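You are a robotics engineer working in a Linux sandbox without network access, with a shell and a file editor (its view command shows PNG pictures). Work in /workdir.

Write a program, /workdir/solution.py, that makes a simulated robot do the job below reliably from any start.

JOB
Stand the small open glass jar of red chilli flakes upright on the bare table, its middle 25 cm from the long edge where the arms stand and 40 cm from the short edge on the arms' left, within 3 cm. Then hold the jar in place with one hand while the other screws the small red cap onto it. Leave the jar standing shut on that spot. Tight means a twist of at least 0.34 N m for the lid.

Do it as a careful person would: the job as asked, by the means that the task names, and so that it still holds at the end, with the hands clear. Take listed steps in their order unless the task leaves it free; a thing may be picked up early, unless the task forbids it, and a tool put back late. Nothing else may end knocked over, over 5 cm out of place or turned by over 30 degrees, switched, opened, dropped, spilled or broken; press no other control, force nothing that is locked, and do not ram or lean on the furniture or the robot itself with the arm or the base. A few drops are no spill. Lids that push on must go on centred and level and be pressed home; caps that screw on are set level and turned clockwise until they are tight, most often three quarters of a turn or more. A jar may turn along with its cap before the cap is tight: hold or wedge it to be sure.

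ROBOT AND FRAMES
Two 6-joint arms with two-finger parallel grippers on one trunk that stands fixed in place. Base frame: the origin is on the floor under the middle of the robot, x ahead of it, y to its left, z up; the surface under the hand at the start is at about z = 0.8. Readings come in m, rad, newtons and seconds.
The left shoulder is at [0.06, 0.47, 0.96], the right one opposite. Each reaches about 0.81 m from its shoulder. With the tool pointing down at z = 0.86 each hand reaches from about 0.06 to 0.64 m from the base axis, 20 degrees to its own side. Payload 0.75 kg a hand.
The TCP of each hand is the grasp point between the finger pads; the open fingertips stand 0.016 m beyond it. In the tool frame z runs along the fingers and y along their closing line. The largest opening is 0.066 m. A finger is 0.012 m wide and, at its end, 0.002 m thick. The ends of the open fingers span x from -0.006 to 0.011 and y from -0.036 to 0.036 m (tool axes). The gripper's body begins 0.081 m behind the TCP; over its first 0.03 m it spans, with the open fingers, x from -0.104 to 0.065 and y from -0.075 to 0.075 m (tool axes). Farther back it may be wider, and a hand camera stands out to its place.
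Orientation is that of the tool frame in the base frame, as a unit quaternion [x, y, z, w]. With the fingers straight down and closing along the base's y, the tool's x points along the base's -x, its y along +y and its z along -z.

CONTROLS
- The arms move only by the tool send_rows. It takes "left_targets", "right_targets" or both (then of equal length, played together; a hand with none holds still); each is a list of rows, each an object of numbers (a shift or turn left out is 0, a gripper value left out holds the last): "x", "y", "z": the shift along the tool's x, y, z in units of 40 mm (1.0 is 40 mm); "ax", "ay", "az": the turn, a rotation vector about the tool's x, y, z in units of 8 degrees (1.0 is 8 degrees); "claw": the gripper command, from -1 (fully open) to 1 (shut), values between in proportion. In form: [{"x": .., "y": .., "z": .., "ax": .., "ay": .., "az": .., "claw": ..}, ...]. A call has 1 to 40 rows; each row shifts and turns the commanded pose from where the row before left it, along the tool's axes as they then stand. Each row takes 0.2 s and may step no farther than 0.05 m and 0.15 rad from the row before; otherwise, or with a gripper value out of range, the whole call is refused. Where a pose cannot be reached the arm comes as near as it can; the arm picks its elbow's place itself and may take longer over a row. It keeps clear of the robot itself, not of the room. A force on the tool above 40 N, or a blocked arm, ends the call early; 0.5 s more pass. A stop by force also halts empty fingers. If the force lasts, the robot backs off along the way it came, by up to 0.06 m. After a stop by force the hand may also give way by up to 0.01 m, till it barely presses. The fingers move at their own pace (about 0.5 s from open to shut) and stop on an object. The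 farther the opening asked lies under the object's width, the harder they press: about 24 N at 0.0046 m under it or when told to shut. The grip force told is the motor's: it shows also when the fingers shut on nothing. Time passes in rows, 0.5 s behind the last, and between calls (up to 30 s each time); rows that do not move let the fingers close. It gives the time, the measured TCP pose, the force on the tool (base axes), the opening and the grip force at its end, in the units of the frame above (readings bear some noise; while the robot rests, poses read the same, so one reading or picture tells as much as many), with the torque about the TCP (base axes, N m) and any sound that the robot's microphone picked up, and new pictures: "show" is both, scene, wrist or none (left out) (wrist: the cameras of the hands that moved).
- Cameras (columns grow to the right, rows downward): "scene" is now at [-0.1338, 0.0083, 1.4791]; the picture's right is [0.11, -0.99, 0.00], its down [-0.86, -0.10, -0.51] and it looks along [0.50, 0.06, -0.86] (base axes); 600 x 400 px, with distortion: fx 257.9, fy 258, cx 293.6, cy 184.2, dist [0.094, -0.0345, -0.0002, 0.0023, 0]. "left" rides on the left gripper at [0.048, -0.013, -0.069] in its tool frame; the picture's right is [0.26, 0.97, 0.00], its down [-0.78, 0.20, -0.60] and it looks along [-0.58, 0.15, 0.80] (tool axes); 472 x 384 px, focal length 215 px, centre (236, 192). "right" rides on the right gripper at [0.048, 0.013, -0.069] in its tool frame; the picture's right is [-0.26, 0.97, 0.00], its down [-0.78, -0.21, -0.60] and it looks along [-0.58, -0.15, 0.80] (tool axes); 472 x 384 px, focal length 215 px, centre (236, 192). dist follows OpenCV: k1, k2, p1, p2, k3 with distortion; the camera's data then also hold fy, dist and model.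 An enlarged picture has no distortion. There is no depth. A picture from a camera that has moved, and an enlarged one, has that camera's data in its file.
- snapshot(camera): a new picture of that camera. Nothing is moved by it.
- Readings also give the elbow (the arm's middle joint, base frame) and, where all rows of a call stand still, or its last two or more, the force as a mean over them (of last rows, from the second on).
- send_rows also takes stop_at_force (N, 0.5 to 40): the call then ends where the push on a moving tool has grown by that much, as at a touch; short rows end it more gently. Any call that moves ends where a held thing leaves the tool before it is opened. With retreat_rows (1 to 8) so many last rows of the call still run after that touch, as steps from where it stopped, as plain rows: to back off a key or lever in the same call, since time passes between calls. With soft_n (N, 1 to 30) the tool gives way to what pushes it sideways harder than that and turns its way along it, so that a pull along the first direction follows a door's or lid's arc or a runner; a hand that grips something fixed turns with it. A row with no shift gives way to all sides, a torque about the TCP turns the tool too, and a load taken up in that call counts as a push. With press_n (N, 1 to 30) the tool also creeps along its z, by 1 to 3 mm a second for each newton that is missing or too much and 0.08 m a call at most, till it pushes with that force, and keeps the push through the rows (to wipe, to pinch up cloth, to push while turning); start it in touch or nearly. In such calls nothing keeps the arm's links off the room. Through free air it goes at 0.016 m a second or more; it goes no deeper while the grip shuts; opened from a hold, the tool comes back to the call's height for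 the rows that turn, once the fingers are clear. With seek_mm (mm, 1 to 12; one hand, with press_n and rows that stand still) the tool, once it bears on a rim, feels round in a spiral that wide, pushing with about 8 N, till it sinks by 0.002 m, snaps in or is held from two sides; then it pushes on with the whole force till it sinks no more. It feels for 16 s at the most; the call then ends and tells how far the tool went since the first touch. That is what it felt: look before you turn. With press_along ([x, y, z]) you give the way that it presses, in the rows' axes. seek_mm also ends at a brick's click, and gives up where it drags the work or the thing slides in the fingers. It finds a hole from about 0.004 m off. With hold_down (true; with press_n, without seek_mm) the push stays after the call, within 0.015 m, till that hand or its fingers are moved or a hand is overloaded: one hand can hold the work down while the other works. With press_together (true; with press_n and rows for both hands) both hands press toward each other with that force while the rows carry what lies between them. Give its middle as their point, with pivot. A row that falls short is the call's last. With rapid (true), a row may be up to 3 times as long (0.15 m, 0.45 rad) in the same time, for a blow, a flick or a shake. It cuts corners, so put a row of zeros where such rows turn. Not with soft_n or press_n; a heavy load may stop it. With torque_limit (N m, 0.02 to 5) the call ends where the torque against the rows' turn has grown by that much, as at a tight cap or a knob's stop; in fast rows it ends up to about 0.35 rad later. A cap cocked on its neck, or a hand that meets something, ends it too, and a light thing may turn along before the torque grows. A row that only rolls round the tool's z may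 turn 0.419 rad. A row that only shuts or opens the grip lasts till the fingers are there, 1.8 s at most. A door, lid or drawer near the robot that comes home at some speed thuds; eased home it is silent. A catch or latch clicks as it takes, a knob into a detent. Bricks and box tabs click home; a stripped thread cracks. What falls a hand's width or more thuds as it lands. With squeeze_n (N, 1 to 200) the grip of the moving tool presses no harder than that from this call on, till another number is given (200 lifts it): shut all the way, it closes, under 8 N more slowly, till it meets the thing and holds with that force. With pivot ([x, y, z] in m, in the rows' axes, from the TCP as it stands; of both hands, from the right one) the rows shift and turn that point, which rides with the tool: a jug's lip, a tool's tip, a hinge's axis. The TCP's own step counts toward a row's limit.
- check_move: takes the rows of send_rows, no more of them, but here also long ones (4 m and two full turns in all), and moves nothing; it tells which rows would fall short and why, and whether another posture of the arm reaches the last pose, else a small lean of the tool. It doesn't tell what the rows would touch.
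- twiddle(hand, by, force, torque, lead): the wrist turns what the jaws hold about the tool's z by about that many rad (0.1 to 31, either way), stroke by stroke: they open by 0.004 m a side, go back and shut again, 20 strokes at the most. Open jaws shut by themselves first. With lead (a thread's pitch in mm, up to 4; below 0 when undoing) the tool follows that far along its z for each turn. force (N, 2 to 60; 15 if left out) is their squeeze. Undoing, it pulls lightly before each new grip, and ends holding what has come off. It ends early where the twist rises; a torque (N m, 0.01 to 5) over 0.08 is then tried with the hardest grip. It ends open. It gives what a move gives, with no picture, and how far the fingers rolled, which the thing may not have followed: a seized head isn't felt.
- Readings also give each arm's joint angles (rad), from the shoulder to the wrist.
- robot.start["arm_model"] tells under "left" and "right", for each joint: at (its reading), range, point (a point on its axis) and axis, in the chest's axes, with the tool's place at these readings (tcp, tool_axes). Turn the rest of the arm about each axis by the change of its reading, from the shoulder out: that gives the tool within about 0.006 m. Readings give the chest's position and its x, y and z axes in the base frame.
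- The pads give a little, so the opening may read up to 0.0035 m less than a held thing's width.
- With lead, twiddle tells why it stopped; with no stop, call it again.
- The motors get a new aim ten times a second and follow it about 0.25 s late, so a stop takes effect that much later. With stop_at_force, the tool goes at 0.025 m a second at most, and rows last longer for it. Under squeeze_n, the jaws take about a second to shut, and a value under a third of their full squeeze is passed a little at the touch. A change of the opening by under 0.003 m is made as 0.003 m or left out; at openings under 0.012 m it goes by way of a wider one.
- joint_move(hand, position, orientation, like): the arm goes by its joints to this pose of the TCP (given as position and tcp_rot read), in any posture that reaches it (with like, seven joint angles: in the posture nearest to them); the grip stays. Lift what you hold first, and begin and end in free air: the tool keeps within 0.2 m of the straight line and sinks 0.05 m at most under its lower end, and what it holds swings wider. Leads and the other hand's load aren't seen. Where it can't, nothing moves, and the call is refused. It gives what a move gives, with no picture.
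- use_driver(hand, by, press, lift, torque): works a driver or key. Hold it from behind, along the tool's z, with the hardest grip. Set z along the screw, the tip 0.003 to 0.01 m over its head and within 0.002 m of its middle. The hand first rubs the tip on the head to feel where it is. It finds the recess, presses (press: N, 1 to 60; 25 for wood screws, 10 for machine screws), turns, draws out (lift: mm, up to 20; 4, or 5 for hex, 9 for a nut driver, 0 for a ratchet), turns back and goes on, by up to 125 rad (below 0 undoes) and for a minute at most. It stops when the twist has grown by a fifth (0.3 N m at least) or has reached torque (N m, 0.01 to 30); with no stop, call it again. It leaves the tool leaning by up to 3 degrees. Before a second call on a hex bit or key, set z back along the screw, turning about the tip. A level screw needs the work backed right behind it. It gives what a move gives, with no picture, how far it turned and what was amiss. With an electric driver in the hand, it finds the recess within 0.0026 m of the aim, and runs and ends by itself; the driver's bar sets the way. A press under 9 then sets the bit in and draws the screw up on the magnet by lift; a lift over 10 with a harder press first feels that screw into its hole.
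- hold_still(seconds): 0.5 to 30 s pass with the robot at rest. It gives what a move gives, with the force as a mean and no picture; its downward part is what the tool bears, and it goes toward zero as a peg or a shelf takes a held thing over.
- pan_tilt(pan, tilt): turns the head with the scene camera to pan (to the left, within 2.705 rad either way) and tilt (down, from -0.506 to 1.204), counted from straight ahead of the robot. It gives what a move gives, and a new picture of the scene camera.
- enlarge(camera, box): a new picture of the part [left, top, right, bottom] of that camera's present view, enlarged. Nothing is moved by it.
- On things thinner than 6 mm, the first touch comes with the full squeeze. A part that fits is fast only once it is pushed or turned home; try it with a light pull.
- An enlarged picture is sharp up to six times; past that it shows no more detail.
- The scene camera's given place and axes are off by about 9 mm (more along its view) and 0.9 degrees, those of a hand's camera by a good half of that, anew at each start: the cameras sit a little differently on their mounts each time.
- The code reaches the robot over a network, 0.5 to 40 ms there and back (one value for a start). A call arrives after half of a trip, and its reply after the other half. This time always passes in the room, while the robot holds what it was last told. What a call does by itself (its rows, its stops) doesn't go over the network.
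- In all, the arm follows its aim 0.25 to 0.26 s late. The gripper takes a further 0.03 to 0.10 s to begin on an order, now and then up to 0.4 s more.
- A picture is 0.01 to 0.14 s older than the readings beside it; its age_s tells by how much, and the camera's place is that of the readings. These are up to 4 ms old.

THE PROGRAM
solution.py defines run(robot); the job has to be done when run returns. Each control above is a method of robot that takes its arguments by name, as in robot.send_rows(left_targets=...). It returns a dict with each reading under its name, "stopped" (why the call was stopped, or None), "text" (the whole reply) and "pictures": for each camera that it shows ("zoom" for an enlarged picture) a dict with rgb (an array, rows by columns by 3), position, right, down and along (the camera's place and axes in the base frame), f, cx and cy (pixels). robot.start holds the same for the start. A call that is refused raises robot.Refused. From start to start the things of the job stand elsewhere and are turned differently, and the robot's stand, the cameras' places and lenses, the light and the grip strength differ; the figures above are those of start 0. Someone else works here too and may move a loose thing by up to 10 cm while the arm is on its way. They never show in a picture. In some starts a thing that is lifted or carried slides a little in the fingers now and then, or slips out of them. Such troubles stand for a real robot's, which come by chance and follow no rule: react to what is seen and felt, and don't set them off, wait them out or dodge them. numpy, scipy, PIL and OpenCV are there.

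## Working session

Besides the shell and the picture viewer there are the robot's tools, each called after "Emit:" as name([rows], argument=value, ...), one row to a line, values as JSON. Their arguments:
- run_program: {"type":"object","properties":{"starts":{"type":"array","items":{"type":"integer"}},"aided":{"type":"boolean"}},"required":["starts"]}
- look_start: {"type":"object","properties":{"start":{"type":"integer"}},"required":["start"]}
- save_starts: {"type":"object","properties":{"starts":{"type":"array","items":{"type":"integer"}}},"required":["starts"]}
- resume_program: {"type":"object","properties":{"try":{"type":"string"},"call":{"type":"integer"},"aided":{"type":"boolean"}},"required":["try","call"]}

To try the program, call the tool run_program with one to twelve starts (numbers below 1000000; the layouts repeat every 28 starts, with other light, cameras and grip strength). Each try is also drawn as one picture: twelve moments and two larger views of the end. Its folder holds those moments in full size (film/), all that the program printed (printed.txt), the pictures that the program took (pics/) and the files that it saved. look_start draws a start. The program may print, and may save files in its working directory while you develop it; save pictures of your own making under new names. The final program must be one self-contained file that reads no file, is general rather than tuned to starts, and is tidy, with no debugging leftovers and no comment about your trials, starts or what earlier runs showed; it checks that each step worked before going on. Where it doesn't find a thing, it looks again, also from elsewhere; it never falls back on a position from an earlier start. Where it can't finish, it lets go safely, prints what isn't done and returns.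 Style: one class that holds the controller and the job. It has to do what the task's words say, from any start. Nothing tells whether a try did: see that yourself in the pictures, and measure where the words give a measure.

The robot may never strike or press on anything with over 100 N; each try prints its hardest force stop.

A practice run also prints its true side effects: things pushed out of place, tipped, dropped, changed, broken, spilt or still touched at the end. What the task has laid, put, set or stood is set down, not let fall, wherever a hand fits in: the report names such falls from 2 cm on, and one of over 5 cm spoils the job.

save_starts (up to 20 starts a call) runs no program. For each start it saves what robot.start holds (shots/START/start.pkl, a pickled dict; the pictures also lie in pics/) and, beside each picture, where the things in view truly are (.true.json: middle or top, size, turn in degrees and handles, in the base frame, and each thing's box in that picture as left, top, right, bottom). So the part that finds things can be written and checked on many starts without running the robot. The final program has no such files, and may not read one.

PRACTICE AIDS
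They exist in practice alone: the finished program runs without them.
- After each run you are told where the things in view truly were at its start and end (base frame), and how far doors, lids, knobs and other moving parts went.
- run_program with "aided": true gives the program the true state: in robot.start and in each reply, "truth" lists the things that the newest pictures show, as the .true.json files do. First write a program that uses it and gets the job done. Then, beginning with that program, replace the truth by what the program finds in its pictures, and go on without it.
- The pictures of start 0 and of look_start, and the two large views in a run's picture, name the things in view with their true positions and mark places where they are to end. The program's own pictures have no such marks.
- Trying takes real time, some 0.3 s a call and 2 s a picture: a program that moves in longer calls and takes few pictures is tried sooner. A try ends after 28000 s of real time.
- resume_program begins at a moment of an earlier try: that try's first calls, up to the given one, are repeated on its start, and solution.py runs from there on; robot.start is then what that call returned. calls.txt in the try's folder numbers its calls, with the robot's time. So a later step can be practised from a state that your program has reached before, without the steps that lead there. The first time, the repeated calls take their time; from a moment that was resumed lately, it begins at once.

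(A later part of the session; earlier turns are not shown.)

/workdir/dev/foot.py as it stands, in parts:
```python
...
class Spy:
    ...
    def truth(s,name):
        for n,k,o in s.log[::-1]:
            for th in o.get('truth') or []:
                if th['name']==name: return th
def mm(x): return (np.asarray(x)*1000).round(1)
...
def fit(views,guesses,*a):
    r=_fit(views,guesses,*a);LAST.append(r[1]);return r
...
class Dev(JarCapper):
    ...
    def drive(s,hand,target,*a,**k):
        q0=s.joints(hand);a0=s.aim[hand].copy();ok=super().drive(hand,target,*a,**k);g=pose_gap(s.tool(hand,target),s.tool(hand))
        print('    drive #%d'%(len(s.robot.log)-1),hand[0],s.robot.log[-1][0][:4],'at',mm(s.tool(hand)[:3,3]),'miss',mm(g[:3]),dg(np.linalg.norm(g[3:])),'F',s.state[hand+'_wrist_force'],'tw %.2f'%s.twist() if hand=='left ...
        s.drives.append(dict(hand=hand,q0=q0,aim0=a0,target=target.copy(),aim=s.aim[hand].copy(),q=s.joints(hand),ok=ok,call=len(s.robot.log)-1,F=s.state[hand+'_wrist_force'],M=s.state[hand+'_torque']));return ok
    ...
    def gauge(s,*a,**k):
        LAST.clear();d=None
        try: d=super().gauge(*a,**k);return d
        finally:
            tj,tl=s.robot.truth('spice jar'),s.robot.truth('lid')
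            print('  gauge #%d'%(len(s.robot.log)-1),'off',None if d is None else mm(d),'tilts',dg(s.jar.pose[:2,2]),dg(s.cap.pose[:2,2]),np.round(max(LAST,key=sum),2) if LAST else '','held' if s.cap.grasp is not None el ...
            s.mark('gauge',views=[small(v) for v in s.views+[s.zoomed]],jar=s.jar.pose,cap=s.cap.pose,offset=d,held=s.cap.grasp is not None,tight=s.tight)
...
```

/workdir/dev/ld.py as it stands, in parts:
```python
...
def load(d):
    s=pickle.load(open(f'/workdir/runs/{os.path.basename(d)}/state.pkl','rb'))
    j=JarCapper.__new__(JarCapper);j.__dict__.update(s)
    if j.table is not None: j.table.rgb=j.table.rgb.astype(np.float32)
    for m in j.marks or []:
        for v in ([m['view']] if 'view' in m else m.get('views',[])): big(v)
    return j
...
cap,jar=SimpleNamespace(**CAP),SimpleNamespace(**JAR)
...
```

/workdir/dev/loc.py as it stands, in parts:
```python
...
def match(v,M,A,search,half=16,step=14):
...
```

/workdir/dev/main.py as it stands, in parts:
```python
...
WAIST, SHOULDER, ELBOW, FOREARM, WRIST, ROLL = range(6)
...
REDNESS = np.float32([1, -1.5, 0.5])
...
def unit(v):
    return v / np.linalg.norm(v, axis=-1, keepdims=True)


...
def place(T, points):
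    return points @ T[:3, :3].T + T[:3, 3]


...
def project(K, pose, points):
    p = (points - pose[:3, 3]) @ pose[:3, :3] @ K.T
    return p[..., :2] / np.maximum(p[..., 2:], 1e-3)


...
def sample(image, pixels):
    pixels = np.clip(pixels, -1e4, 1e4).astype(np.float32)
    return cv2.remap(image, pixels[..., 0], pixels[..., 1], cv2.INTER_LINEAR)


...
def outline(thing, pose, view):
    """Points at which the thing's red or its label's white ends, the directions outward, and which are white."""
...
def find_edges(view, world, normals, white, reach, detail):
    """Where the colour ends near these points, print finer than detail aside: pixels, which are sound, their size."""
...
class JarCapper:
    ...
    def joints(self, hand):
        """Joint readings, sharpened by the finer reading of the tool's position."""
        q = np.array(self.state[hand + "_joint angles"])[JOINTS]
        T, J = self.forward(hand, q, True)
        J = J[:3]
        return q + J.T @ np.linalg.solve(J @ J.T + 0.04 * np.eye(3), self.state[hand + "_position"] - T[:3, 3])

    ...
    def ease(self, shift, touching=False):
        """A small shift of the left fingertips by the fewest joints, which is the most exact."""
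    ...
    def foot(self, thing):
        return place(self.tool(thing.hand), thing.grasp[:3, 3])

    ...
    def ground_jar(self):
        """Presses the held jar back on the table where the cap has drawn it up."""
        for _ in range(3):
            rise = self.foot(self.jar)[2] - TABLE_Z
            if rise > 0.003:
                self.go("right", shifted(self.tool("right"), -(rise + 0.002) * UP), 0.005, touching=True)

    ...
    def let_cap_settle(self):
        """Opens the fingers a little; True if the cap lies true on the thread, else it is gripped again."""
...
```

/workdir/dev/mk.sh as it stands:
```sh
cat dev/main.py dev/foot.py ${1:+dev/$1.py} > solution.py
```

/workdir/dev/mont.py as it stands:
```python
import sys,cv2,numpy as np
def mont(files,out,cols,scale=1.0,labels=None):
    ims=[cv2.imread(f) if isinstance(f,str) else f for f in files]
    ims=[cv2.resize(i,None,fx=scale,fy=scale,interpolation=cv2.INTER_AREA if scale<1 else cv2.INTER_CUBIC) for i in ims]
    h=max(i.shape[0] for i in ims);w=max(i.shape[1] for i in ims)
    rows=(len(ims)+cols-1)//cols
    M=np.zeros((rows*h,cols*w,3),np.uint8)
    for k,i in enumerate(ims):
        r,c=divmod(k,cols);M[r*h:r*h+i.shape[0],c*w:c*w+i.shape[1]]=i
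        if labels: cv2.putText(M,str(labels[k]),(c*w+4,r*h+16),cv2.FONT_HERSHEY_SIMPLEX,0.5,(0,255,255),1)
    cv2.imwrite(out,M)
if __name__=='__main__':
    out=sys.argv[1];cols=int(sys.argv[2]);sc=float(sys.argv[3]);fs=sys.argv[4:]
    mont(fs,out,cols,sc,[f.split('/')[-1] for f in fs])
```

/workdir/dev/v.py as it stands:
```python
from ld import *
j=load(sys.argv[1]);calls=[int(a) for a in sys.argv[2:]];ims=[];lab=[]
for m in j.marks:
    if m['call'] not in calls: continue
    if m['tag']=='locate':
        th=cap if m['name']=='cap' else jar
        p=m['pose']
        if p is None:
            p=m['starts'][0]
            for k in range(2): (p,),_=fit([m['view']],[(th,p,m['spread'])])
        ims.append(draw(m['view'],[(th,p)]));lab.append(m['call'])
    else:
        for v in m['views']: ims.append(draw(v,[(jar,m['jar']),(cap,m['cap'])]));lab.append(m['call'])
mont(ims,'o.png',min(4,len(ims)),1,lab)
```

View /workdir/dev/o.png

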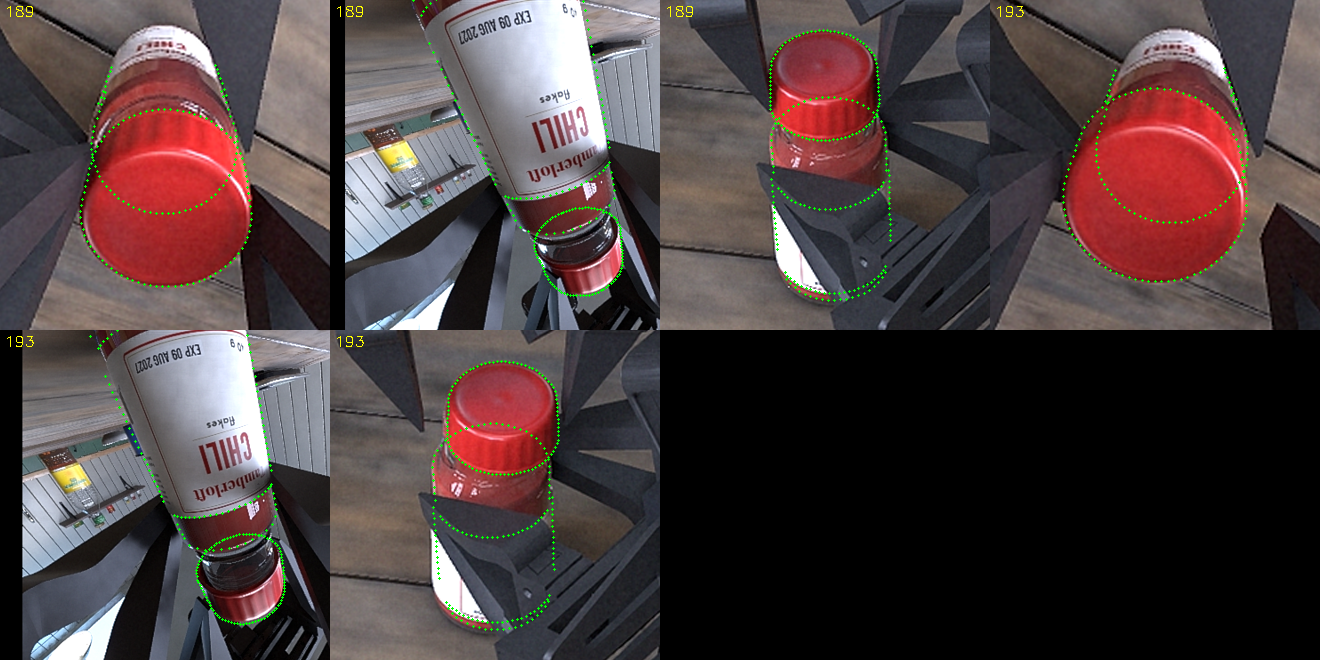

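```bash
cd /workdir; cat > dev/t.py <<'E'
import pickle,sys,glob,re,numpy as np
for n,d in enumerate(sorted(glob.glob('/workdir/runs/02[3-5]_*'))):
    T=open(d+'/out.txt').read()
    if '== seat_cap' not in T: continue
    s=T[T.index('== seat_cap'):].split('== screw_cap')[0].split('== regroup')[0]
    out=[];hit=False
    for l in s.split('\n'):
        m=re.match(r'  gauge #(\d+) off \[(.*?)\] tilts \[.*?\] \[(.*?)\] \[.*?\] (\w+)',l)
        if m:
            o=list(map(float,m.group(2).split()))
            if o[2]<-2.5 or (out and out[-1][0]!='.'): out.append('%s(%s|%s)'%(m.group(4)[0] if o[2]<-2.5 else '.',' '.join(m.group(2).split()),' '.join(m.group(3).split())))
        elif l.startswith('== let_cap'): out.append('REL')
    print(d.split('runs/')[1].replace('start',''),*out[:9])
E
python3 dev/t.py
```

```text
023_16 h(-0.6 -0.6 -9.5|0.5 -0.6) REL f(-0.1 -0.2 -12.1|0.1 -0.)
023_17 h(-0.7 -0.5 -8.8|0.7 -0.6) REL f(0. -0.8 -12.2|0.6 -0.5)
023_18 h(-1.3 0.2 -4.3|0.9 -0.2) REL f(-0.6 -0.7 -12.1|-0.2 -0.3)
023_19 h(-0.8 0.4 -4.2|-1. 0.) REL f(0.1 -0.1 -12.2|0.5 -0.)
023_27 h(-0.7 0.4 -7.|1.2 -0.5) REL f(-0.4 -0.7 -11.8|0.3 -0.1)
023_3 h(-0.7 0.2 -6.4|-0.2 0.7) REL f(-0.4 -0.2 -12.|0.2 -0.1)
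023_5 h(-0.3 -0.8 -2.6|1.6 -0.8) h(-0.3 -0.7 -4.3|0.8 -0.6) REL f(0. -0.4 -12.|0.2 -0.3)
023_6 h(1.1 -0.4 -2.8|-0.1 -0.3) h(0.9 0.1 -4.|0.1 -0.4) REL f(0.2 -0.1 -12.3|0.5 0.3)
024_10 h(-0.8 0.3 -3.7|-4.8 -1.8) REL f(0. -0.2 -11.9|0.4 -0.3)
024_11 h(-0.9 0.3 -7.9|1.5 -0.5) REL f(-0.1 -0.7 -11.8|-0.4 -0.5)
024_12 h(-0.3 1. -5.8|0.2 -0.7) REL f(-0.1 -0.4 -11.9|0.4 -0.1)
024_13 h(-0.1 0.1 -3.9|0.7 -0.1) REL f(-0.1 0.1 -12.|0.4 0.9)
024_14 h(-0.6 0.5 -7.4|1.1 -1.1) REL f(-0.4 -0.6 -11.7|0.3 -0.5)
024_20 h(0.4 -0.1 -4.8|0.3 -0.7) REL f(-0.3 -0.7 -11.5|-0.2 -0.2)
024_23 h(0.6 0.8 -7.9|0.3 0.3) REL f(0.4 0.4 -12.5|1. 0.3)
024_24 h(-0.1 0.4 -8.5|0.1 -0.6) REL f(0.5 -0.1 -11.6|0.4 0.4)
024_25 h(0.1 -0.7 -11.5|0.8 -1.) REL f(-0.2 -0.8 -11.5|1. -0.5)
024_26 h(0.5 0.4 -4.7|0.9 -0.5) REL f(-0.2 -0.7 -11.6|0.5 -0.7)
024_8 h(-0.7 -0.3 -8.5|0.9 -0.5) REL f(0.2 -0.3 -12.|0.8 0.4)
024_9 h(-0.5 0.5 -9.1|1. -1.3) REL f(0.1 -1.2 -11.5|0.5 -0.7)
025_28 h(-0.1 0.5 -5.6|0.6 -1.) .(-1.4 1.3 5.4|-0.3 0.3) h(-0.4 -0.8 -4.2|0.6 -1.) REL f(-0.4 -0.6 -11.7|-0. -1.1)
025_29 h(-0.2 0.1 -9.|1.3 -1.3) .(1.9 -0.1 4.2|-1.7 0.5) h(-0.2 0.3 -4.8|1. -0.5) REL f(0.2 -0.3 -12.1|0.6 -0.1)
025_30 h(-1. 0.3 -6.6|1. -1.3) REL f(0. 0.2 -12.1|0.4 1.3)
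025_31 h(-0.2 0.4 -9.|-0.8 0.4) REL f(0.2 -0.1 -11.9|0. 0.2)
025_32 h(-0.5 0.4 -6.5|1.1 -0.6) REL f(0.2 -0.1 -12.1|0.5 0.4)
025_33 h(-0.8 -0.7 -6.7|0.5 -0.1) REL f(-0.8 -1. -12.|-1.2 -0.6)
025_34 h(-0.1 0.8 -7.2|1.2 -0.9) .(-1.5 1. 6.7|-0.9 -0.4) h(-0.2 -0.8 -7.6|-0.2 -1.5) REL f(-0.5 -1.1 -11.3|-0.4 -1.4)
025_35 h(-0.5 0.1 -6.6|1.2 -0.4) REL f(-0.4 -1.4 -11.9|-0.1 -1.)
025_38 h(-0.8 0.4 -4.2|-1.5 -1.6) REL f(4.2 -0.7 -11.2|-0.1 0.4)
025_54 h(-1.8 -0.4 -5.8|5.7 0.7) .(-0.8 -0.7 1.7|0. 0.5) h(-0.5 -0.2 -5.6|0.6 -0.2) REL f(-0.4 -0.8 -11.7|0.1 -1.3)
025_59 h(-1. -0.4 -6.|0.7 0.1) REL f(-0.1 -0.4 -11.9|0.3 -0.2)
025_87 h(-0.3 0.1 -11.3|-1.3 1.6) REL f(-0.5 -0. -12.2|0. 0.1)
```

```bash
cd /workdir; cat > dev/s13.py <<'E'
RESUME=('027_start42',156)
CALL=189
def restore(j,run,call):
    S=pickle.load(open('/workdir/runs/%s/state.pkl'%run,'rb'))
    for d in S['drives']:
        if d['call']<=call: j.aim[d['hand']]=d['aim'];j.pressing[d['hand']]=True
    m=[m for m in S['marks'] if m['tag']=='gauge' and m['call']<=call][-1]
    j.jar.pose,j.cap.pose=m['jar'],m['cap']
    j.cap.grasp=np.linalg.inv(m['tool']['left'])@m['cap'] if m['held'] else None
def script(j,spy):
    restore(j,RESUME[0],CALL)
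    j.gauge()
    for k in range(4):
        j.ease(np.array([0.0005,-0.0012,-0.004]),touching=True);o=j.gauge()
        if o[2]<-0.0108: break
    j.let_cap_settle()
E
sh dev/mk.sh s13
```

```text
(no output)
```

Emit:
resume_program(try="027_start42", call=189, aided=true)

```text
start 42: the program ran to its end; ended at 241 s after 9 calls; force stops 0; side effects: spice chilli is still touched; picture: runs/028_start42/film.png
truly, at the start (base frame, m): spice jar middle [0.39, -0.29, 0.858], turned -90.0 degrees; plank table top [0.77, -0.39, 0.8], turned -90.0 degrees; cereal bowl middle [0.39, -0.29, 0.834], turned -90.0 degrees; lid middle [0.35, 0.07, 0.809], turned -90.0 degrees; onion piece middle [0.63, -0.286, 0.82], turned -145.0 degrees; onion piece middle [0.646, -0.308, 0.822], turned -90.0 degrees; onion piece middle [0.64, -0.281, 0.82], turned 49.0 degrees; onion piece middle [0.665, -0.337, 0.83], turned -87.0 degrees; onion piece middle [0.66, -0.342, 0.822], turned -90.0 degrees; onion piece middle [0.663, -0.381, 0.822], turned -90.0 degrees; onion piece middle [0.646, -0.263, 0.819], turned -131.0 degrees; onion piece middle [0.667, -0.378, 0.822], turned -90.0 degrees; onion piece middle [0.671, -0.325, 0.829], turned -89.0 degrees; onion piece middle [0.673, -0.375, 0.822], turned -90.0 degrees; onion piece middle [0.66, -0.277, 0.82], turned -90.0 degrees; onion piece middle [0.678, -0.373, 0.822], turned -90.0 degrees
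truly, at the end (base frame, m): spice jar middle [0.461, 0.136, 0.85], turned -60.0 degrees; lid middle [0.462, 0.135, 0.898], turned -89.0 degrees; kitchen scale tare button middle [0.524, 0.34, 0.819], slid to -0.0 (shut 0.0, open 0.002); kitchen scale middle [0.61, 0.395, 0.809], turned -90.0 degrees; cereal bowl middle [0.39, -0.29, 0.834], turned -90.0 degrees; onion piece middle [0.658, -0.259, 0.82], turned 47.0 degrees
truly, parts that move: kitchen scale tare button slides from 0 (shut) to 2 (open) mm: -0 at the start, -0 to -0 on the way, -0 at the end
```

```bash
cd /workdir; cut -c1-175 runs/028_start42/out.txt
```

```text
  gauge #2 off [-0.6  0.6 -9.5] tilts [0. 0.] [ 1.8 -0.9] [0.53 0.98] held | truth [-1.  0. -9.] 1 1 yaw -61.0 -89.0
    drive #3 l send at [458.  129.4 909.2] miss [-0.2  0.1 -1.9] 0.2 F [-7.7, 7.1, 6.5] tw -0.01 rMz 0.08 gap 37.4 el 1.09 t 237.5
  gauge #5 off [  0.   -0.8 -11.4] tilts [ 0.1 -0. ] [ 1.  -0.6] [0.5  0.96] held | truth [  1.  -1. -11.] 1 1 yaw -60.0 -89.0
== let_cap_settle #5 t 238.3
  gauge #9 off [ -0.1  -0.7 -11.6] tilts [ 0.1 -0.1] [1. 0.] [0.53 1.  ] free | truth [  1.  -1. -11.] 1 1 yaw -60.0 -89.0
```

```bash
cd /workdir; cat > dev/s13.py <<'E'
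RESUME=('027_start42',156)
CALL=205
def restore(j,run,call):
    S=pickle.load(open('/workdir/runs/%s/state.pkl'%run,'rb'))
    for d in S['drives']:
        if d['call']<=call: j.aim[d['hand']]=d['aim'];j.pressing[d['hand']]=True
    m=[m for m in S['marks'] if m['tag']=='gauge' and m['call']<=call][-1]
    j.jar.pose,j.cap.pose=m['jar'],m['cap']
    j.cap.grasp=np.linalg.inv(m['tool']['left'])@m['cap'] if m['held'] else None
def script(j,spy):
    restore(j,RESUME[0],CALL)
    o=j.gauge()
    for k in range(6):
        j.ease(np.array([0,0,0.006+0.003*k]),touching=True);o=j.gauge()
        print('jar foot',mm(j.foot(j.jar)),j.robot.truth('spice jar')['centre'])
        if o[2]>0.002: break
        if j.foot(j.jar)[2]>0.803: j.ground_jar();o=j.gauge()
        if o[2]>0.002: break
E
sh dev/mk.sh s13
```

```text
(no output)
```

Emit:
resume_program(try="027_start42", call=205, aided=true)

```text
start 42: the program ran to its end; ended at 268 s after 30 calls; force stops 0; side effects: spice chilli is still touched; spice chilli/cap is still touched; picture: runs/029_start42/film.png
truly, at the start (base frame, m): spice jar middle [0.39, -0.29, 0.858], turned -90.0 degrees; plank table top [0.77, -0.39, 0.8], turned -90.0 degrees; cereal bowl middle [0.39, -0.29, 0.834], turned -90.0 degrees; lid middle [0.35, 0.07, 0.809], turned -90.0 degrees; onion piece middle [0.63, -0.286, 0.82], turned -145.0 degrees; onion piece middle [0.646, -0.308, 0.822], turned -90.0 degrees; onion piece middle [0.64, -0.281, 0.82], turned 49.0 degrees; onion piece middle [0.665, -0.337, 0.83], turned -87.0 degrees; onion piece middle [0.66, -0.342, 0.822], turned -90.0 degrees; onion piece middle [0.663, -0.381, 0.822], turned -90.0 degrees; onion piece middle [0.646, -0.263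, 0.819], turned -131.0 degrees; onion piece middle [0.667, -0.378, 0.822], turned -90.0 degrees; onion piece middle [0.671, -0.325, 0.829], turned -89.0 degrees; onion piece middle [0.673, -0.375, 0.822], turned -90.0 degrees; onion piece middle [0.66, -0.277, 0.82], turned -90.0 degrees; onion piece middle [0.678, -0.373, 0.822], turned -90.0 degrees
truly, at the end (base frame, m): spice jar middle [0.468, 0.144, 0.861], turned -57.0 degrees; lid middle [0.464, 0.139, 0.911], turned -91.0 degrees; kitchen scale tare button middle [0.524, 0.34, 0.819], slid to -0.0 (shut 0.0, open 0.002); kitchen scale middle [0.61, 0.395, 0.809], turned -90.0 degrees; cereal bowl middle [0.39, -0.29, 0.834], turned -90.0 degrees; onion piece middle [0.658, -0.259, 0.82], turned 47.0 degrees
truly, parts that move: kitchen scale tare button slides from 0 (shut) to 2 (open) mm: -0 at the start, -0 to -0 on the way, -0 at the end
```

```bash
cd /workdir; cut -c1-175 runs/029_start42/out.txt
```

```text
  gauge #2 off [-2.3 -5.3 -8.9] tilts [ 0.  -0.1] [-0.2 -1.8] [0.5 1. ] held | truth [ -2.  -6. -10.] 2 2 yaw -58.0 -93.0
    drive #3 l send at [453.8 125.2 912.2] miss [ 0.8 -0.7  6. ] 0.8 F [17.0, -15.8, -2.6] tw 0.22 rMz -0.27 gap 37.8 el 1.09 t 250.3
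  gauge #5 off [-2.3 -4.8 -9.2] tilts [ 0. -0.] [-0.3 -1.3] [0.53 0.99] held | truth [ -3.  -5. -10.] 2 2 yaw -58.0 -92.0
jar foot [459.8 132.  801.6] [0.461, 0.136, 0.851]
    drive #6 l send at [453.8 125.3 912.3] miss [ 0.7 -0.6  8.8] 1.0 F [2.8, -2.4, -10.4] tw 0.17 rMz -0.16 gap 37.6 el 1.09 t 252.2
  gauge #8 off [-2.3 -4.8 -9.2] tilts [ 0. -0.] [-0.3 -0.9] [0.53 1.  ] held | truth [-3. -5. -9.] 1 1 yaw -58.0 -92.0
jar foot [459.7 132.3 802. ] [0.461, 0.136, 0.851]
    drive #9 l send at [453.9 125.3 912.9] miss [ 0.6 -0.6 11.7] 1.3 F [22.1, -19.4, -3.6] tw 0.17 rMz -0.22 gap 37.6 el 1.09 t 254.0
  gauge #11 off [-2.3 -4.6 -9.1] tilts [ 0.  -0.1] [-0.4 -1. ] [0.53 0.99] held | truth [-3. -5. -9.] 1 1 yaw -58.0 -92.0
jar foot [459.9 132.2 802.1] [0.461, 0.136, 0.851]
    drive #12 l send at [453.9 125.2 913.1] miss [ 0.9 -0.8 14.7] 1.6 F [13.7, -12.6, -9.7] tw 0.22 rMz -0.22 gap 37.6 el 1.09 t 255.9
  gauge #14 off [-2.3 -4.6 -9.2] tilts [ 0.  -0.1] [-0.3 -0.9] [0.54 0.98] held | truth [-3. -5. -9.] 1 1 yaw -58.0 -92.0
jar foot [460.  132.5 802.5] [0.461, 0.136, 0.852]
    drive #15 l send at [453.7 125.6 913.7] miss [ 1.2 -1.2 17.6] 2.0 F [9.4, -7.6, -11.8] tw 0.23 rMz -0.27 gap 37.6 el 1.09 t 257.8
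  gauge #17 off [-2.2 -4.5 -9.1] tilts [ 0.  -0.1] [-0.3 -0.8] [0.56 0.99] held | truth [ -3.  -5. -10.] 1 1 yaw -58.0 -92.0
jar foot [460.1 132.9 803.3] [0.461, 0.136, 0.853]
    drive #18 r send at [459.5 132.3 871.9] miss [-0.9 -0.4 -8.1] 0.7 F [-7.8, -15.4, 8.3]  rMz -0.05 gap 39.6 el 1.22 t 259.8
    drive #19 r send at [460.9 133.9 872.7] miss [-1.4 -1.7 -8.9] 1.0 F [-9.0, -13.4, 9.4]  rMz -0.11 gap 39.6 el 1.20 t 260.8
    drive #20 r send at [461.4 134.9 873. ] miss [-0.5 -1.  -9.3] 0.8 F [-12.5, -17.5, 9.6]  rMz -0.34 gap 39.6 el 1.20 t 261.6
  gauge #22 off [-2.4 -4.6 -9.2] tilts [-0.  -0.1] [-1.1 -0.5] [0.59 1.  ] held | truth [ -3.  -4. -10.] 1 1 yaw -58.0 -92.0
    drive #23 l send at [456.6 129.4 921. ] miss [ 0.4 -1.5 18.2] 2.1 F [24.7, -17.7, -5.7] tw 0.15 rMz -0.02 gap 37.6 el 1.09 t 263.9
  gauge #25 off [-2.7 -4.6 -9.2] tilts [-0. -0.] [-1.5 -0.2] [0.6  0.99] held | truth [-4. -5. -9.] 2 2 yaw -58.0 -92.0
jar foot [465.9 139.9 810.8] [0.465, 0.14, 0.86]
    drive #26 r send at [463.6 137.5 876.9] miss [ -1.3  -1.4 -13.3] 1.2 F [-13.3, -20.1, 12.3]  rMz -0.25 gap 39.4 el 1.18 t 265.7
    drive #27 r send at [464.5 138.4 877. ] miss [ -0.9  -0.9 -13.5] 1.2 F [-12.6, -19.7, 12.4]  rMz -0.26 gap 39.4 el 1.17 t 266.4
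    drive #28 r send at [466.  139.7 877.2] miss [ -1.6  -1.3 -13.9] 1.3 F [-9.9, -16.3, 10.8]  rMz -0.21 gap 39.4 el 1.15 t 267.2
  gauge #30 off [-4.6 -5.8 -9.6] tilts [-0.1 -0. ] [-2.7 -1.8] [0.53 0.98] held | truth [-4. -5. -9.] 3 3 yaw -57.0 -91.0
```

```bash
cd /workdir; python3 - <<'E'
s=open('dev/s13.py').read()
s=s[:s.index('    o=j.gauge()')]+'''    o=j.gauge()
    for k in range(8):
        q=j.joints('left');q[SHOULDER]-=0.02;q[ROLL]+=0.15*(-1)**k
        j.drive('left',q,touching=True);o=j.gauge()
        print('jar foot',mm(j.foot(j.jar)),j.robot.truth('spice jar')['centre'])
        if o[2]>0.002: break
'''
open('dev/s13.py','w').write(s)
E
sh dev/mk.sh s13
```

```text
(no output)
```

Emit:
resume_program(try="027_start42", call=205, aided=true)

```text
start 42: the program ran to its end; ended at 265 s after 26 calls; force stops 0; side effects: spice chilli is still touched; spice chilli/cap is still touched; picture: runs/030_start42/film.png
truly, at the start (base frame, m): spice jar middle [0.39, -0.29, 0.858], turned -90.0 degrees; plank table top [0.77, -0.39, 0.8], turned -90.0 degrees; cereal bowl middle [0.39, -0.29, 0.834], turned -90.0 degrees; lid middle [0.35, 0.07, 0.809], turned -90.0 degrees; onion piece middle [0.63, -0.286, 0.82], turned -145.0 degrees; onion piece middle [0.646, -0.308, 0.822], turned -90.0 degrees; onion piece middle [0.64, -0.281, 0.82], turned 49.0 degrees; onion piece middle [0.665, -0.337, 0.83], turned -87.0 degrees; onion piece middle [0.66, -0.342, 0.822], turned -90.0 degrees; onion piece middle [0.663, -0.381, 0.822], turned -90.0 degrees; onion piece middle [0.646, -0.263, 0.819], turned -131.0 degrees; onion piece middle [0.667, -0.378, 0.822], turned -90.0 degrees; onion piece middle [0.671, -0.325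, 0.829], turned -89.0 degrees; onion piece middle [0.673, -0.375, 0.822], turned -90.0 degrees; onion piece middle [0.66, -0.277, 0.82], turned -90.0 degrees; onion piece middle [0.678, -0.373, 0.822], turned -90.0 degrees
truly, at the end (base frame, m): spice jar middle [0.456, 0.13, 0.854], turned -53.0 degrees; lid middle [0.456, 0.128, 0.904], turned -87.0 degrees; kitchen scale tare button middle [0.524, 0.34, 0.819], slid to -0.0 (shut 0.0, open 0.002); kitchen scale middle [0.61, 0.395, 0.809], turned -90.0 degrees; cereal bowl middle [0.39, -0.29, 0.834], turned -90.0 degrees; onion piece middle [0.658, -0.259, 0.82], turned 47.0 degrees
truly, parts that move: kitchen scale tare button slides from 0 (shut) to 2 (open) mm: -0 at the start, -0 to -0 on the way, -0 at the end
```

```bash
cd /workdir; cut -c1-175 runs/030_start42/out.txt; python3 - <<'E'
s=open('dev/s13.py').read()
s=s[:s.index('    o=j.gauge()')]+'''    o=j.gauge()
    for k in range(8):
        j.ease(np.r_[-o[:2]-0.002*k*unit(o[:2]),0.003],touching=True);o=j.gauge()
        print('jar foot',mm(j.foot(j.jar)),j.robot.truth('spice jar')['centre'])
        if np.hypot(*o[:2])<0.0015: break
'''
open('dev/s13.py','w').write(s)
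E
sh dev/mk.sh s13
```

```text
  gauge #2 off [-2.3 -5.3 -8.9] tilts [ 0. -0.] [-0.3 -1.7] [0.49 1.  ] held | truth [ -2.  -6. -10.] 2 2 yaw -58.0 -93.0
    drive #3 l send at [452.4 123.4 912. ] miss [ 2.5  0.9 10.7] 2.5 F [22.3, -19.7, -3.9] tw -0.47 rMz 0.36 gap 37.9 el 1.09 t 249.5
  gauge #5 off [-2.  -5.1 -9.2] tilts [ 0.  -0.1] [-0.3 -1.8] [0.5  0.97] held | truth [ -2.  -6. -10.] 2 2 yaw -52.0 -86.0
jar foot [458.6 132.9 801.6] [0.459, 0.135, 0.851]
    drive #6 l send at [450.8 122.6 912.6] miss [ 1.9  0.2 10.1] 1.8 F [7.9, -10.0, -7.0] tw 0.29 rMz -0.20 gap 37.8 el 1.09 t 251.5
  gauge #8 off [-2.4 -4.2 -9.3] tilts [ 0.  -0.1] [-0.3 -0.9] [0.55 1.  ] held | truth [-2. -5. -9.] 1 1 yaw -60.0 -94.0
jar foot [458.9 133.  802. ] [0.458, 0.133, 0.851]
    drive #9 l send at [449.3 120.4 913.2] miss [ 2.1  1.5 10.1] 1.8 F [9.9, -12.5, -7.9] tw -0.31 rMz 0.19 gap 37.6 el 1.09 t 253.6
  gauge #11 off [-1.8 -4.1 -9.3] tilts [ 0.  -0.1] [-0.1 -0.7] [0.53 1.  ] held | truth [-2. -5. -9.] 0 0 yaw -52.0 -86.0
jar foot [459.1 133.2 802.6] [0.456, 0.131, 0.852]
    drive #12 l send at [450.5 121.4 914. ] miss [-0.6 -1.5  9.8] 2.9 F [-6.0, 2.0, -7.0] tw 0.52 rMz -0.52 gap 38.2 el 1.09 t 255.6
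  gauge #14 off [-1.4 -3.5 -9.2] tilts [0. 0.] [0.2 0.6] [0.55 0.99] held | truth [-1. -3. -9.] 1 1 yaw -53.0 -88.0
jar foot [459.  133.5 803.2] [0.456, 0.13, 0.853]
    drive #15 l send at [450.2 121.  914.5] miss [ 1.2  0.1 10.4] 2.2 F [20.5, -20.1, -3.7] tw -0.50 rMz 0.35 gap 37.8 el 1.09 t 257.6
  gauge #17 off [-1.4 -3.1 -9.2] tilts [0. 0.] [0.6 1.1] [0.51 0.99] held | truth [-1. -3. -9.] 1 1 yaw -52.0 -86.0
jar foot [460.3 132.7 803.3] [0.457, 0.13, 0.853]
    drive #18 l send at [451.1 122.  914.9] miss [-0.2 -1.4 10.2] 2.8 F [12.2, -15.3, -8.1] tw 0.64 rMz -0.61 gap 38.2 el 1.09 t 259.7
  gauge #20 off [-1.6 -3.5 -9. ] tilts [-0.  0.] [0.9 1.8] [0.48 0.99] held | truth [-1. -2. -9.] 2 2 yaw -53.0 -87.0
jar foot [459.8 133.1 803.4] [0.456, 0.13, 0.853]
    drive #21 l send at [450.8 122.  915.5] miss [ 1.2 -0.4 10.1] 2.3 F [11.3, -10.8, -8.2] tw -0.50 rMz 0.49 gap 37.8 el 1.09 t 261.7
  gauge #23 off [-1.2 -3.2 -9.3] tilts [-0.  0.] [0.6 2.1] [0.49 1.  ] held | truth [-1. -2. -8.] 2 2 yaw -51.0 -86.0
jar foot [460.4 132.8 803.9] [0.457, 0.13, 0.853]
    drive #24 l send at [451.6 122.7 916.2] miss [-0.2 -1.3  9.9] 2.6 F [10.5, -13.0, -8.2] tw 0.59 rMz -0.57 gap 38.2 el 1.09 t 263.7
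  gauge #26 off [-1.3 -2.8 -9.2] tilts [-0.  0.] [1.4 2.6] [0.45 1.  ] held | truth [ 0. -2. -9.] 2 2 yaw -53.0 -87.0
jar foot [459.9 133.5 804.2] [0.456, 0.13, 0.854]
```

Emit:
resume_program(try="027_start42", call=205, aided=true)

```text
start 42: the program ran to its end; ended at 264 s after 26 calls; force stops 0; side effects: spice chilli is still touched; spice chilli/cap is still touched; picture: runs/031_start42/film.png
truly, at the start (base frame, m): spice jar middle [0.39, -0.29, 0.858], turned -90.0 degrees; plank table top [0.77, -0.39, 0.8], turned -90.0 degrees; cereal bowl middle [0.39, -0.29, 0.834], turned -90.0 degrees; lid middle [0.35, 0.07, 0.809], turned -90.0 degrees; onion piece middle [0.63, -0.286, 0.82], turned -145.0 degrees; onion piece middle [0.646, -0.308, 0.822], turned -90.0 degrees; onion piece middle [0.64, -0.281, 0.82], turned 49.0 degrees; onion piece middle [0.665, -0.337, 0.83], turned -87.0 degrees; onion piece middle [0.66, -0.342, 0.822], turned -90.0 degrees; onion piece middle [0.663, -0.381, 0.822], turned -90.0 degrees; onion piece middle [0.646, -0.263, 0.819], turned -131.0 degrees; onion piece middle [0.667, -0.378, 0.822], turned -90.0 degrees; onion piece middle [0.671, -0.325, 0.829], turned -89.0 degrees; onion piece middle [0.673, -0.375, 0.822], turned -90.0 degrees; onion piece middle [0.66, -0.277, 0.82], turned -90.0 degrees; onion piece middle [0.678, -0.373, 0.822], turned -90.0 degrees
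truly, at the end (base frame, m): spice jar middle [0.451, 0.142, 0.854], turned -57.0 degrees; lid middle [0.451, 0.142, 0.904], turned -91.0 degrees; kitchen scale middle [0.61, 0.395, 0.809], turned -90.0 degrees; cereal bowl middle [0.39, -0.29, 0.834], turned -90.0 degrees
truly, parts that move: kitchen scale tare button slides from 0 (shut) to 2 (open) mm: -0 at the start, -0 to -0 on the way, -0 at the end
```

```bash
cd /workdir; cut -c1-175 runs/031_start42/out.txt
```

```text
  gauge #2 off [-2.3 -5.3 -8.9] tilts [ 0.  -0.1] [-0.3 -1.6] [0.49 1.  ] held | truth [ -2.  -6. -10.] 2 2 yaw -58.0 -93.0
    drive #3 l send at [453.  126.1 911.9] miss [3.8 3.8 3.3] 0.7 F [2.5, -6.3, -7.4] tw 0.05 rMz -0.09 gap 37.8 el 1.09 t 250.3
  gauge #5 off [-2.1 -4.8 -9.1] tilts [ 0. -0.] [-0.  -0.9] [0.53 1.  ] held | truth [ -2.  -5. -10.] 1 1 yaw -58.0 -92.0
jar foot [458.2 133.  801.6] [0.459, 0.137, 0.851]
    drive #6 l send at [453.  126.5 912.2] miss [3.2 6.  2.9] 0.9 F [12.4, -18.9, -3.1] tw 0.05 rMz -0.04 gap 37.6 el 1.09 t 252.1
  gauge #8 off [-1.9 -4.5 -9.1] tilts [ 0.1 -0.1] [ 0.1 -0.7] [0.53 0.99] held | truth [-2. -5. -9.] 1 1 yaw -58.0 -92.0
jar foot [458.  133.2 801.7] [0.459, 0.137, 0.851]
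    drive #9 l send at [452.8 126.8 912.2] miss [3.9 7.7 3. ] 1.0 F [14.8, -18.6, -2.4] tw -0.13 rMz 0.05 gap 37.6 el 1.09 t 254.0
  gauge #11 off [-1.6 -4.  -9.1] tilts [ 0.1 -0.1] [ 0.4 -0. ] [0.56 1.  ] held | truth [-2. -4. -9.] 1 1 yaw -58.0 -92.0
jar foot [457.5 133.5 801.6] [0.459, 0.137, 0.851]
    drive #12 l send at [452.2 127.5 912.3] miss [4.7 8.9 2.9] 1.2 F [6.7, -14.4, -5.2] tw -0.04 rMz -0.02 gap 37.6 el 1.09 t 255.8
  gauge #14 off [-1.3 -3.5 -9.2] tilts [0.1 0. ] [1.1 0.1] [0.56 1.  ] held | truth [-1. -3. -9.] 1 1 yaw -58.0 -92.0
jar foot [457.1 134.1 801.7] [0.458, 0.137, 0.851]
    drive #15 l send at [451.9 128.3 912.3] miss [ 4.6 10.2  3.2] 1.4 F [14.7, -21.1, -2.2] tw -0.11 rMz -0.02 gap 37.6 el 1.09 t 257.7
  gauge #17 off [-0.8 -3.  -9.3] tilts [0.1 0.1] [1.7 0.9] [0.54 1.  ] held | truth [-1. -3. -9.] 2 2 yaw -57.0 -92.0
jar foot [456.4 134.7 801.9] [0.457, 0.138, 0.851]
    drive #18 l send at [449.9 130.3 912.7] miss [ 5.4 10.7  2.7] 1.3 F [8.6, -17.5, -5.3] tw 0.04 rMz -0.07 gap 37.8 el 1.09 t 259.5
  gauge #20 off [-0.4 -2.4 -9.1] tilts [0.  0.1] [2.1 1.6] [0.54 0.98] held | truth [ 0. -2. -9.] 2 2 yaw -57.0 -91.0
jar foot [454.4 136.4 802.7] [0.455, 0.139, 0.852]
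    drive #21 l send at [447.9 132.8 913.3] miss [ 4.6 11.5  2.9] 1.7 F [5.2, -15.7, -7.1] tw 0.03 rMz -0.11 gap 37.9 el 1.09 t 261.6
  gauge #23 off [ -0.9  -2.1 -10.1] tilts [0. 0.] [2.3 2.3] [0.52 1.  ] held | truth [ 0. -1. -9.] 4 4 yaw -57.0 -91.0
jar foot [451.7 138.7 803.5] [0.452, 0.141, 0.853]
    drive #24 l send at [447.1 135.5 913.7] miss [ 6.9 13.2  3. ] 1.8 F [-2.6, -10.3, -11.1] tw 0.04 rMz -0.14 gap 38.4 el 1.09 t 263.6
  gauge #26 off [ -0.5  -1.6 -10.1] tilts [0. 0.] [3.2 3.7] [0.36 0.98] held | truth [ 0.  0. -9.] 5 5 yaw -57.0 -91.0
jar foot [450.4 140.1 804.5] [0.451, 0.142, 0.854]
```

```bash
cd /workdir/dev; python3 v.py 027_start41 53 55 57 74 93 110 112 114; cat ld.py | head -40
```

```text
import pickle,sys,glob,os,numpy as np,cv2
sys.path.insert(0,'/workdir/dev')
exec(open('/workdir/dev/main.py').read())
from mont import mont
np.set_printoptions(precision=4,suppress=True,linewidth=200)
def big(v):
    v.rgb=v.rgb.astype(np.float32)
    if not hasattr(v,'play'): v.play=(0.003,0.001)
def load(d):
    s=pickle.load(open(f'/workdir/runs/{os.path.basename(d)}/state.pkl','rb'))
    j=JarCapper.__new__(JarCapper);j.__dict__.update(s)
    if j.table is not None: j.table.rgb=j.table.rgb.astype(np.float32)
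    for m in j.marks or []:
        for v in ([m['view']] if 'view' in m else m.get('views',[])): big(v)
    return j
def mm(x): return (np.asarray(x)*1000).round(1)
def dg(x): return np.degrees(x).round(2)
cap,jar=SimpleNamespace(**CAP),SimpleNamespace(**JAR)
def draw(v,items,size=330,gain=1.3):
    P=np.vstack([project(v.K,v.pose,place(p,np.vstack([ring(0.028,-0.005),ring(0.028,t.height+0.005)]))) for t,p in items])
    lo=np.maximum(P.min(0),0);hi=np.minimum(P.max(0),v.rgb.shape[1::-1]);c=(lo+hi)/2;s=size/max((hi-lo).max(),10)
    A=np.array([[s,0,size/2-s*c[0]],[0,s,size/2-s*c[1]]])
    im=cv2.warpAffine(np.clip(v.rgb[...,::-1]*gain,0,255).astype(np.uint8),A,(size,size),flags=cv2.INTER_CUBIC)
    for t,p in items:
        for q in project(v.K,v.pose,place(p,outline(t,p,v)[0])): cv2.circle(im,tuple(np.round(A@np.r_[q,1]).astype(int).clip(-999,9999)),1,(0,255,0),-1)
    return im
```

View /workdir/dev/o.png

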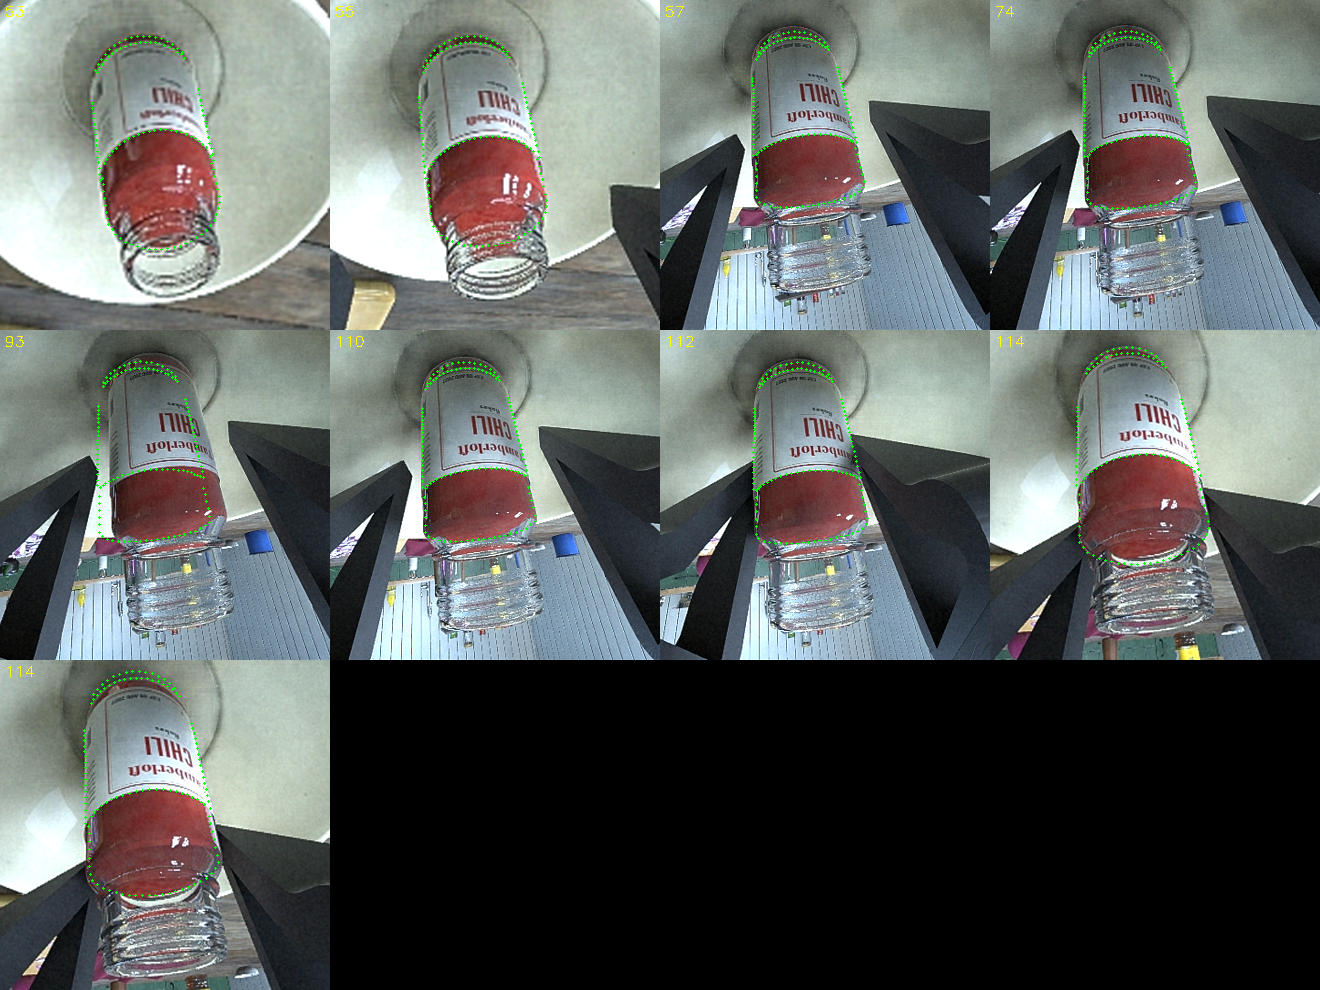

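```bash
cd /workdir/dev; cat > t.py <<'E'
from ld import *
j=load('027_start41')
for m in j.marks:
    if m['tag']=='locate' and m['call'] in(57,):
        v=m['view'];p=m['starts'][0]
        for k in range(2): (p,),sh=fit([v],[(jar,p,m['spread'])])
        pts,nr,wh=outline(jar,p,v);w=place(p,pts)
        found,sound,size=find_edges(v,w,nr,wh,0.001,jar.detail)
        px=project(v.K,v.pose,w);r=((found-px)*nr).sum(1)*size
        for i in range(0,len(pts),2):
            a=sample(v.rgb,(px[i]-nr[i]*0.0012/size[i])[None,None])[0,0];b=sample(v.rgb,(px[i]+nr[i]*0.0012/size[i])[None,None])[0,0]
            print(i,'z%.0f'%(1e3*pts[i,2]),'W' if wh[i] else 'r',int(sound[i]),'%.1f'%(1e3*r[i]),a.astype(int),b.astype(int),'%.2f'%(a@REDNESS/(a[0]+20)))
E
python3 t.py
```

```text
0 z72 r 0 0.6 [121 129 140] [189 201 194] -0.02
2 z73 r 1 -3.1 [117 134 141] [110 124 135] -0.09
4 z73 r 1 -2.3 [ 77  88 113] [105 112 123] 0.01
6 z73 r 1 -1.2 [104  84  87] [ 79  91 102] 0.17
8 z73 r 1 -0.8 [93 65 67] [109 118 121] 0.25
10 z73 r 1 -0.8 [89 62 68] [87 92 97] 0.28
12 z73 r 1 -0.8 [99 64 66] [ 99 111 117] 0.30
14 z73 r 1 -0.1 [106  55  54] [226 249 255] 0.41
16 z73 r 1 -0.1 [109  55  56] [124 127 133] 0.42
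18 z73 r 1 -1.2 [101 100 105] [109 124 132] 0.04
20 z72 r 0 1.0 [57 35 38] [66 57 57] 0.30
22 z68 r 1 1.0 [48 34 36] [95 98 97] 0.22
24 z63 r 0 1.2 [39 19 17] [85 82 77] 0.32
26 z57 r 0 -0.6 [42 24 20] [57 41 44] 0.25
28 z4 r 0 1.6 [80 85 81] [72 60 47] -0.07
30 z4 r 0 2.5 [74 73 71] [31 25 20] -0.00
32 z4 r 0 0.6 [64 54 49] [63 61 58] 0.09
34 z4 r 0 1.2 [53 34 31] [45 34 34] 0.24
36 z4 r 0 0.8 [52 33 35] [50 44 44] 0.26
38 z4 r 0 1.0 [59 44 43] [52 46 44] 0.20
40 z4 r 0 0.8 [49 42 41] [74 71 69] 0.10
42 z4 r 0 0.8 [84 85 78] [89 91 86] -0.04
44 z60 r 0 0.3 [97 65 64] [165 176 165] 0.27
46 z65 r 0 0.2 [104  70  73] [150 159 150] 0.28
48 z71 r 0 0.1 [106  70  76] [154 163 154] 0.30
50 z10 r 0 -0.4 [70 64 60] [81 83 76] 0.06
52 z10 r 0 -0.5 [59 49 46] [70 72 65] 0.10
54 z10 r 0 -0.7 [55 43 42] [64 67 62] 0.15
56 z10 r 0 -0.6 [54 37 35] [60 61 54] 0.22
58 z10 r 0 -0.8 [48 34 33] [66 69 64] 0.18
60 z10 r 0 -0.8 [44 34 31] [67 69 65] 0.13
62 z10 r 0 -1.0 [52 49 46] [60 61 58] 0.02
64 z10 r 0 -1.4 [71 71 66] [64 66 63] -0.03
66 z10 r 0 -1.0 [70 68 62] [74 80 75] -0.01
68 z10 r 0 -1.0 [77 77 68] [72 79 72] -0.05
70 z57 r 1 -0.3 [106  54  55] [108 114 118] 0.41
72 z57 r 1 -0.1 [115  58  57] [113 118 129] 0.42
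74 z57 r 1 -0.1 [116  52  54] [139 147 157] 0.48
76 z57 r 1 -0.0 [110  45  47] [147 163 174] 0.50
78 z57 r 1 -0.1 [106  50  49] [149 166 178] 0.44
80 z57 r 1 -0.0 [97 44 42] [153 168 179] 0.44
82 z57 r 1 0.0 [87 39 37] [149 167 177] 0.43
84 z57 r 1 0.1 [79 35 34] [135 152 160] 0.45
86 z57 r 1 0.1 [68 29 27] [117 134 140] 0.43
88 z57 r 1 0.2 [62 33 29] [101 116 119] 0.32
90 z57 r 1 0.0 [52 28 25] [83 91 89] 0.30
92 z57 r 0 0.6 [50 30 23] [84 88 84] 0.24
94 z51 W 1 3.7 [80 87 84] [151 162 157] -0.08
96 z46 W 0 -2.8 [56 62 60] [145 154 148] -0.10
98 z41 W 0 2.0 [59 66 61] [143 153 146] -0.11
100 z36 W 0 -3.2 [71 74 72] [131 140 133] -0.05
102 z31 W 0 1.5 [71 76 72] [104 111 101] -0.08
104 z26 W 0 1.2 [74 80 74] [89 95 87] -0.10
106 z21 W 1 1.2 [75 81 76] [74 75 68] -0.09
108 z16 W 0 1.3 [78 84 77] [84 90 80] -0.09
110 z12 W 0 1.3 [54 60 57] [90 95 85] -0.09
112 z14 W 0 0.2 [109 116 111] [113 121 114] -0.07
114 z19 W 0 0.2 [107 117 114] [130 137 127] -0.09
116 z24 W 0 0.1 [114 129 128] [107 114 104] -0.11
118 z29 W 0 0.3 [117 128 129] [139 149 138] -0.08
120 z34 W 0 0.7 [109 121 125] [146 152 143] -0.08
122 z39 W 0 0.9 [106 118 126] [144 153 141] -0.06
124 z44 W 0 0.9 [90 92 99] [147 155 145] 0.02
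126 z49 W 0 0.9 [126 140 151] [156 164 153] -0.06
128 z54 W 0 0.8 [95 73 76] [155 166 154] 0.20
```

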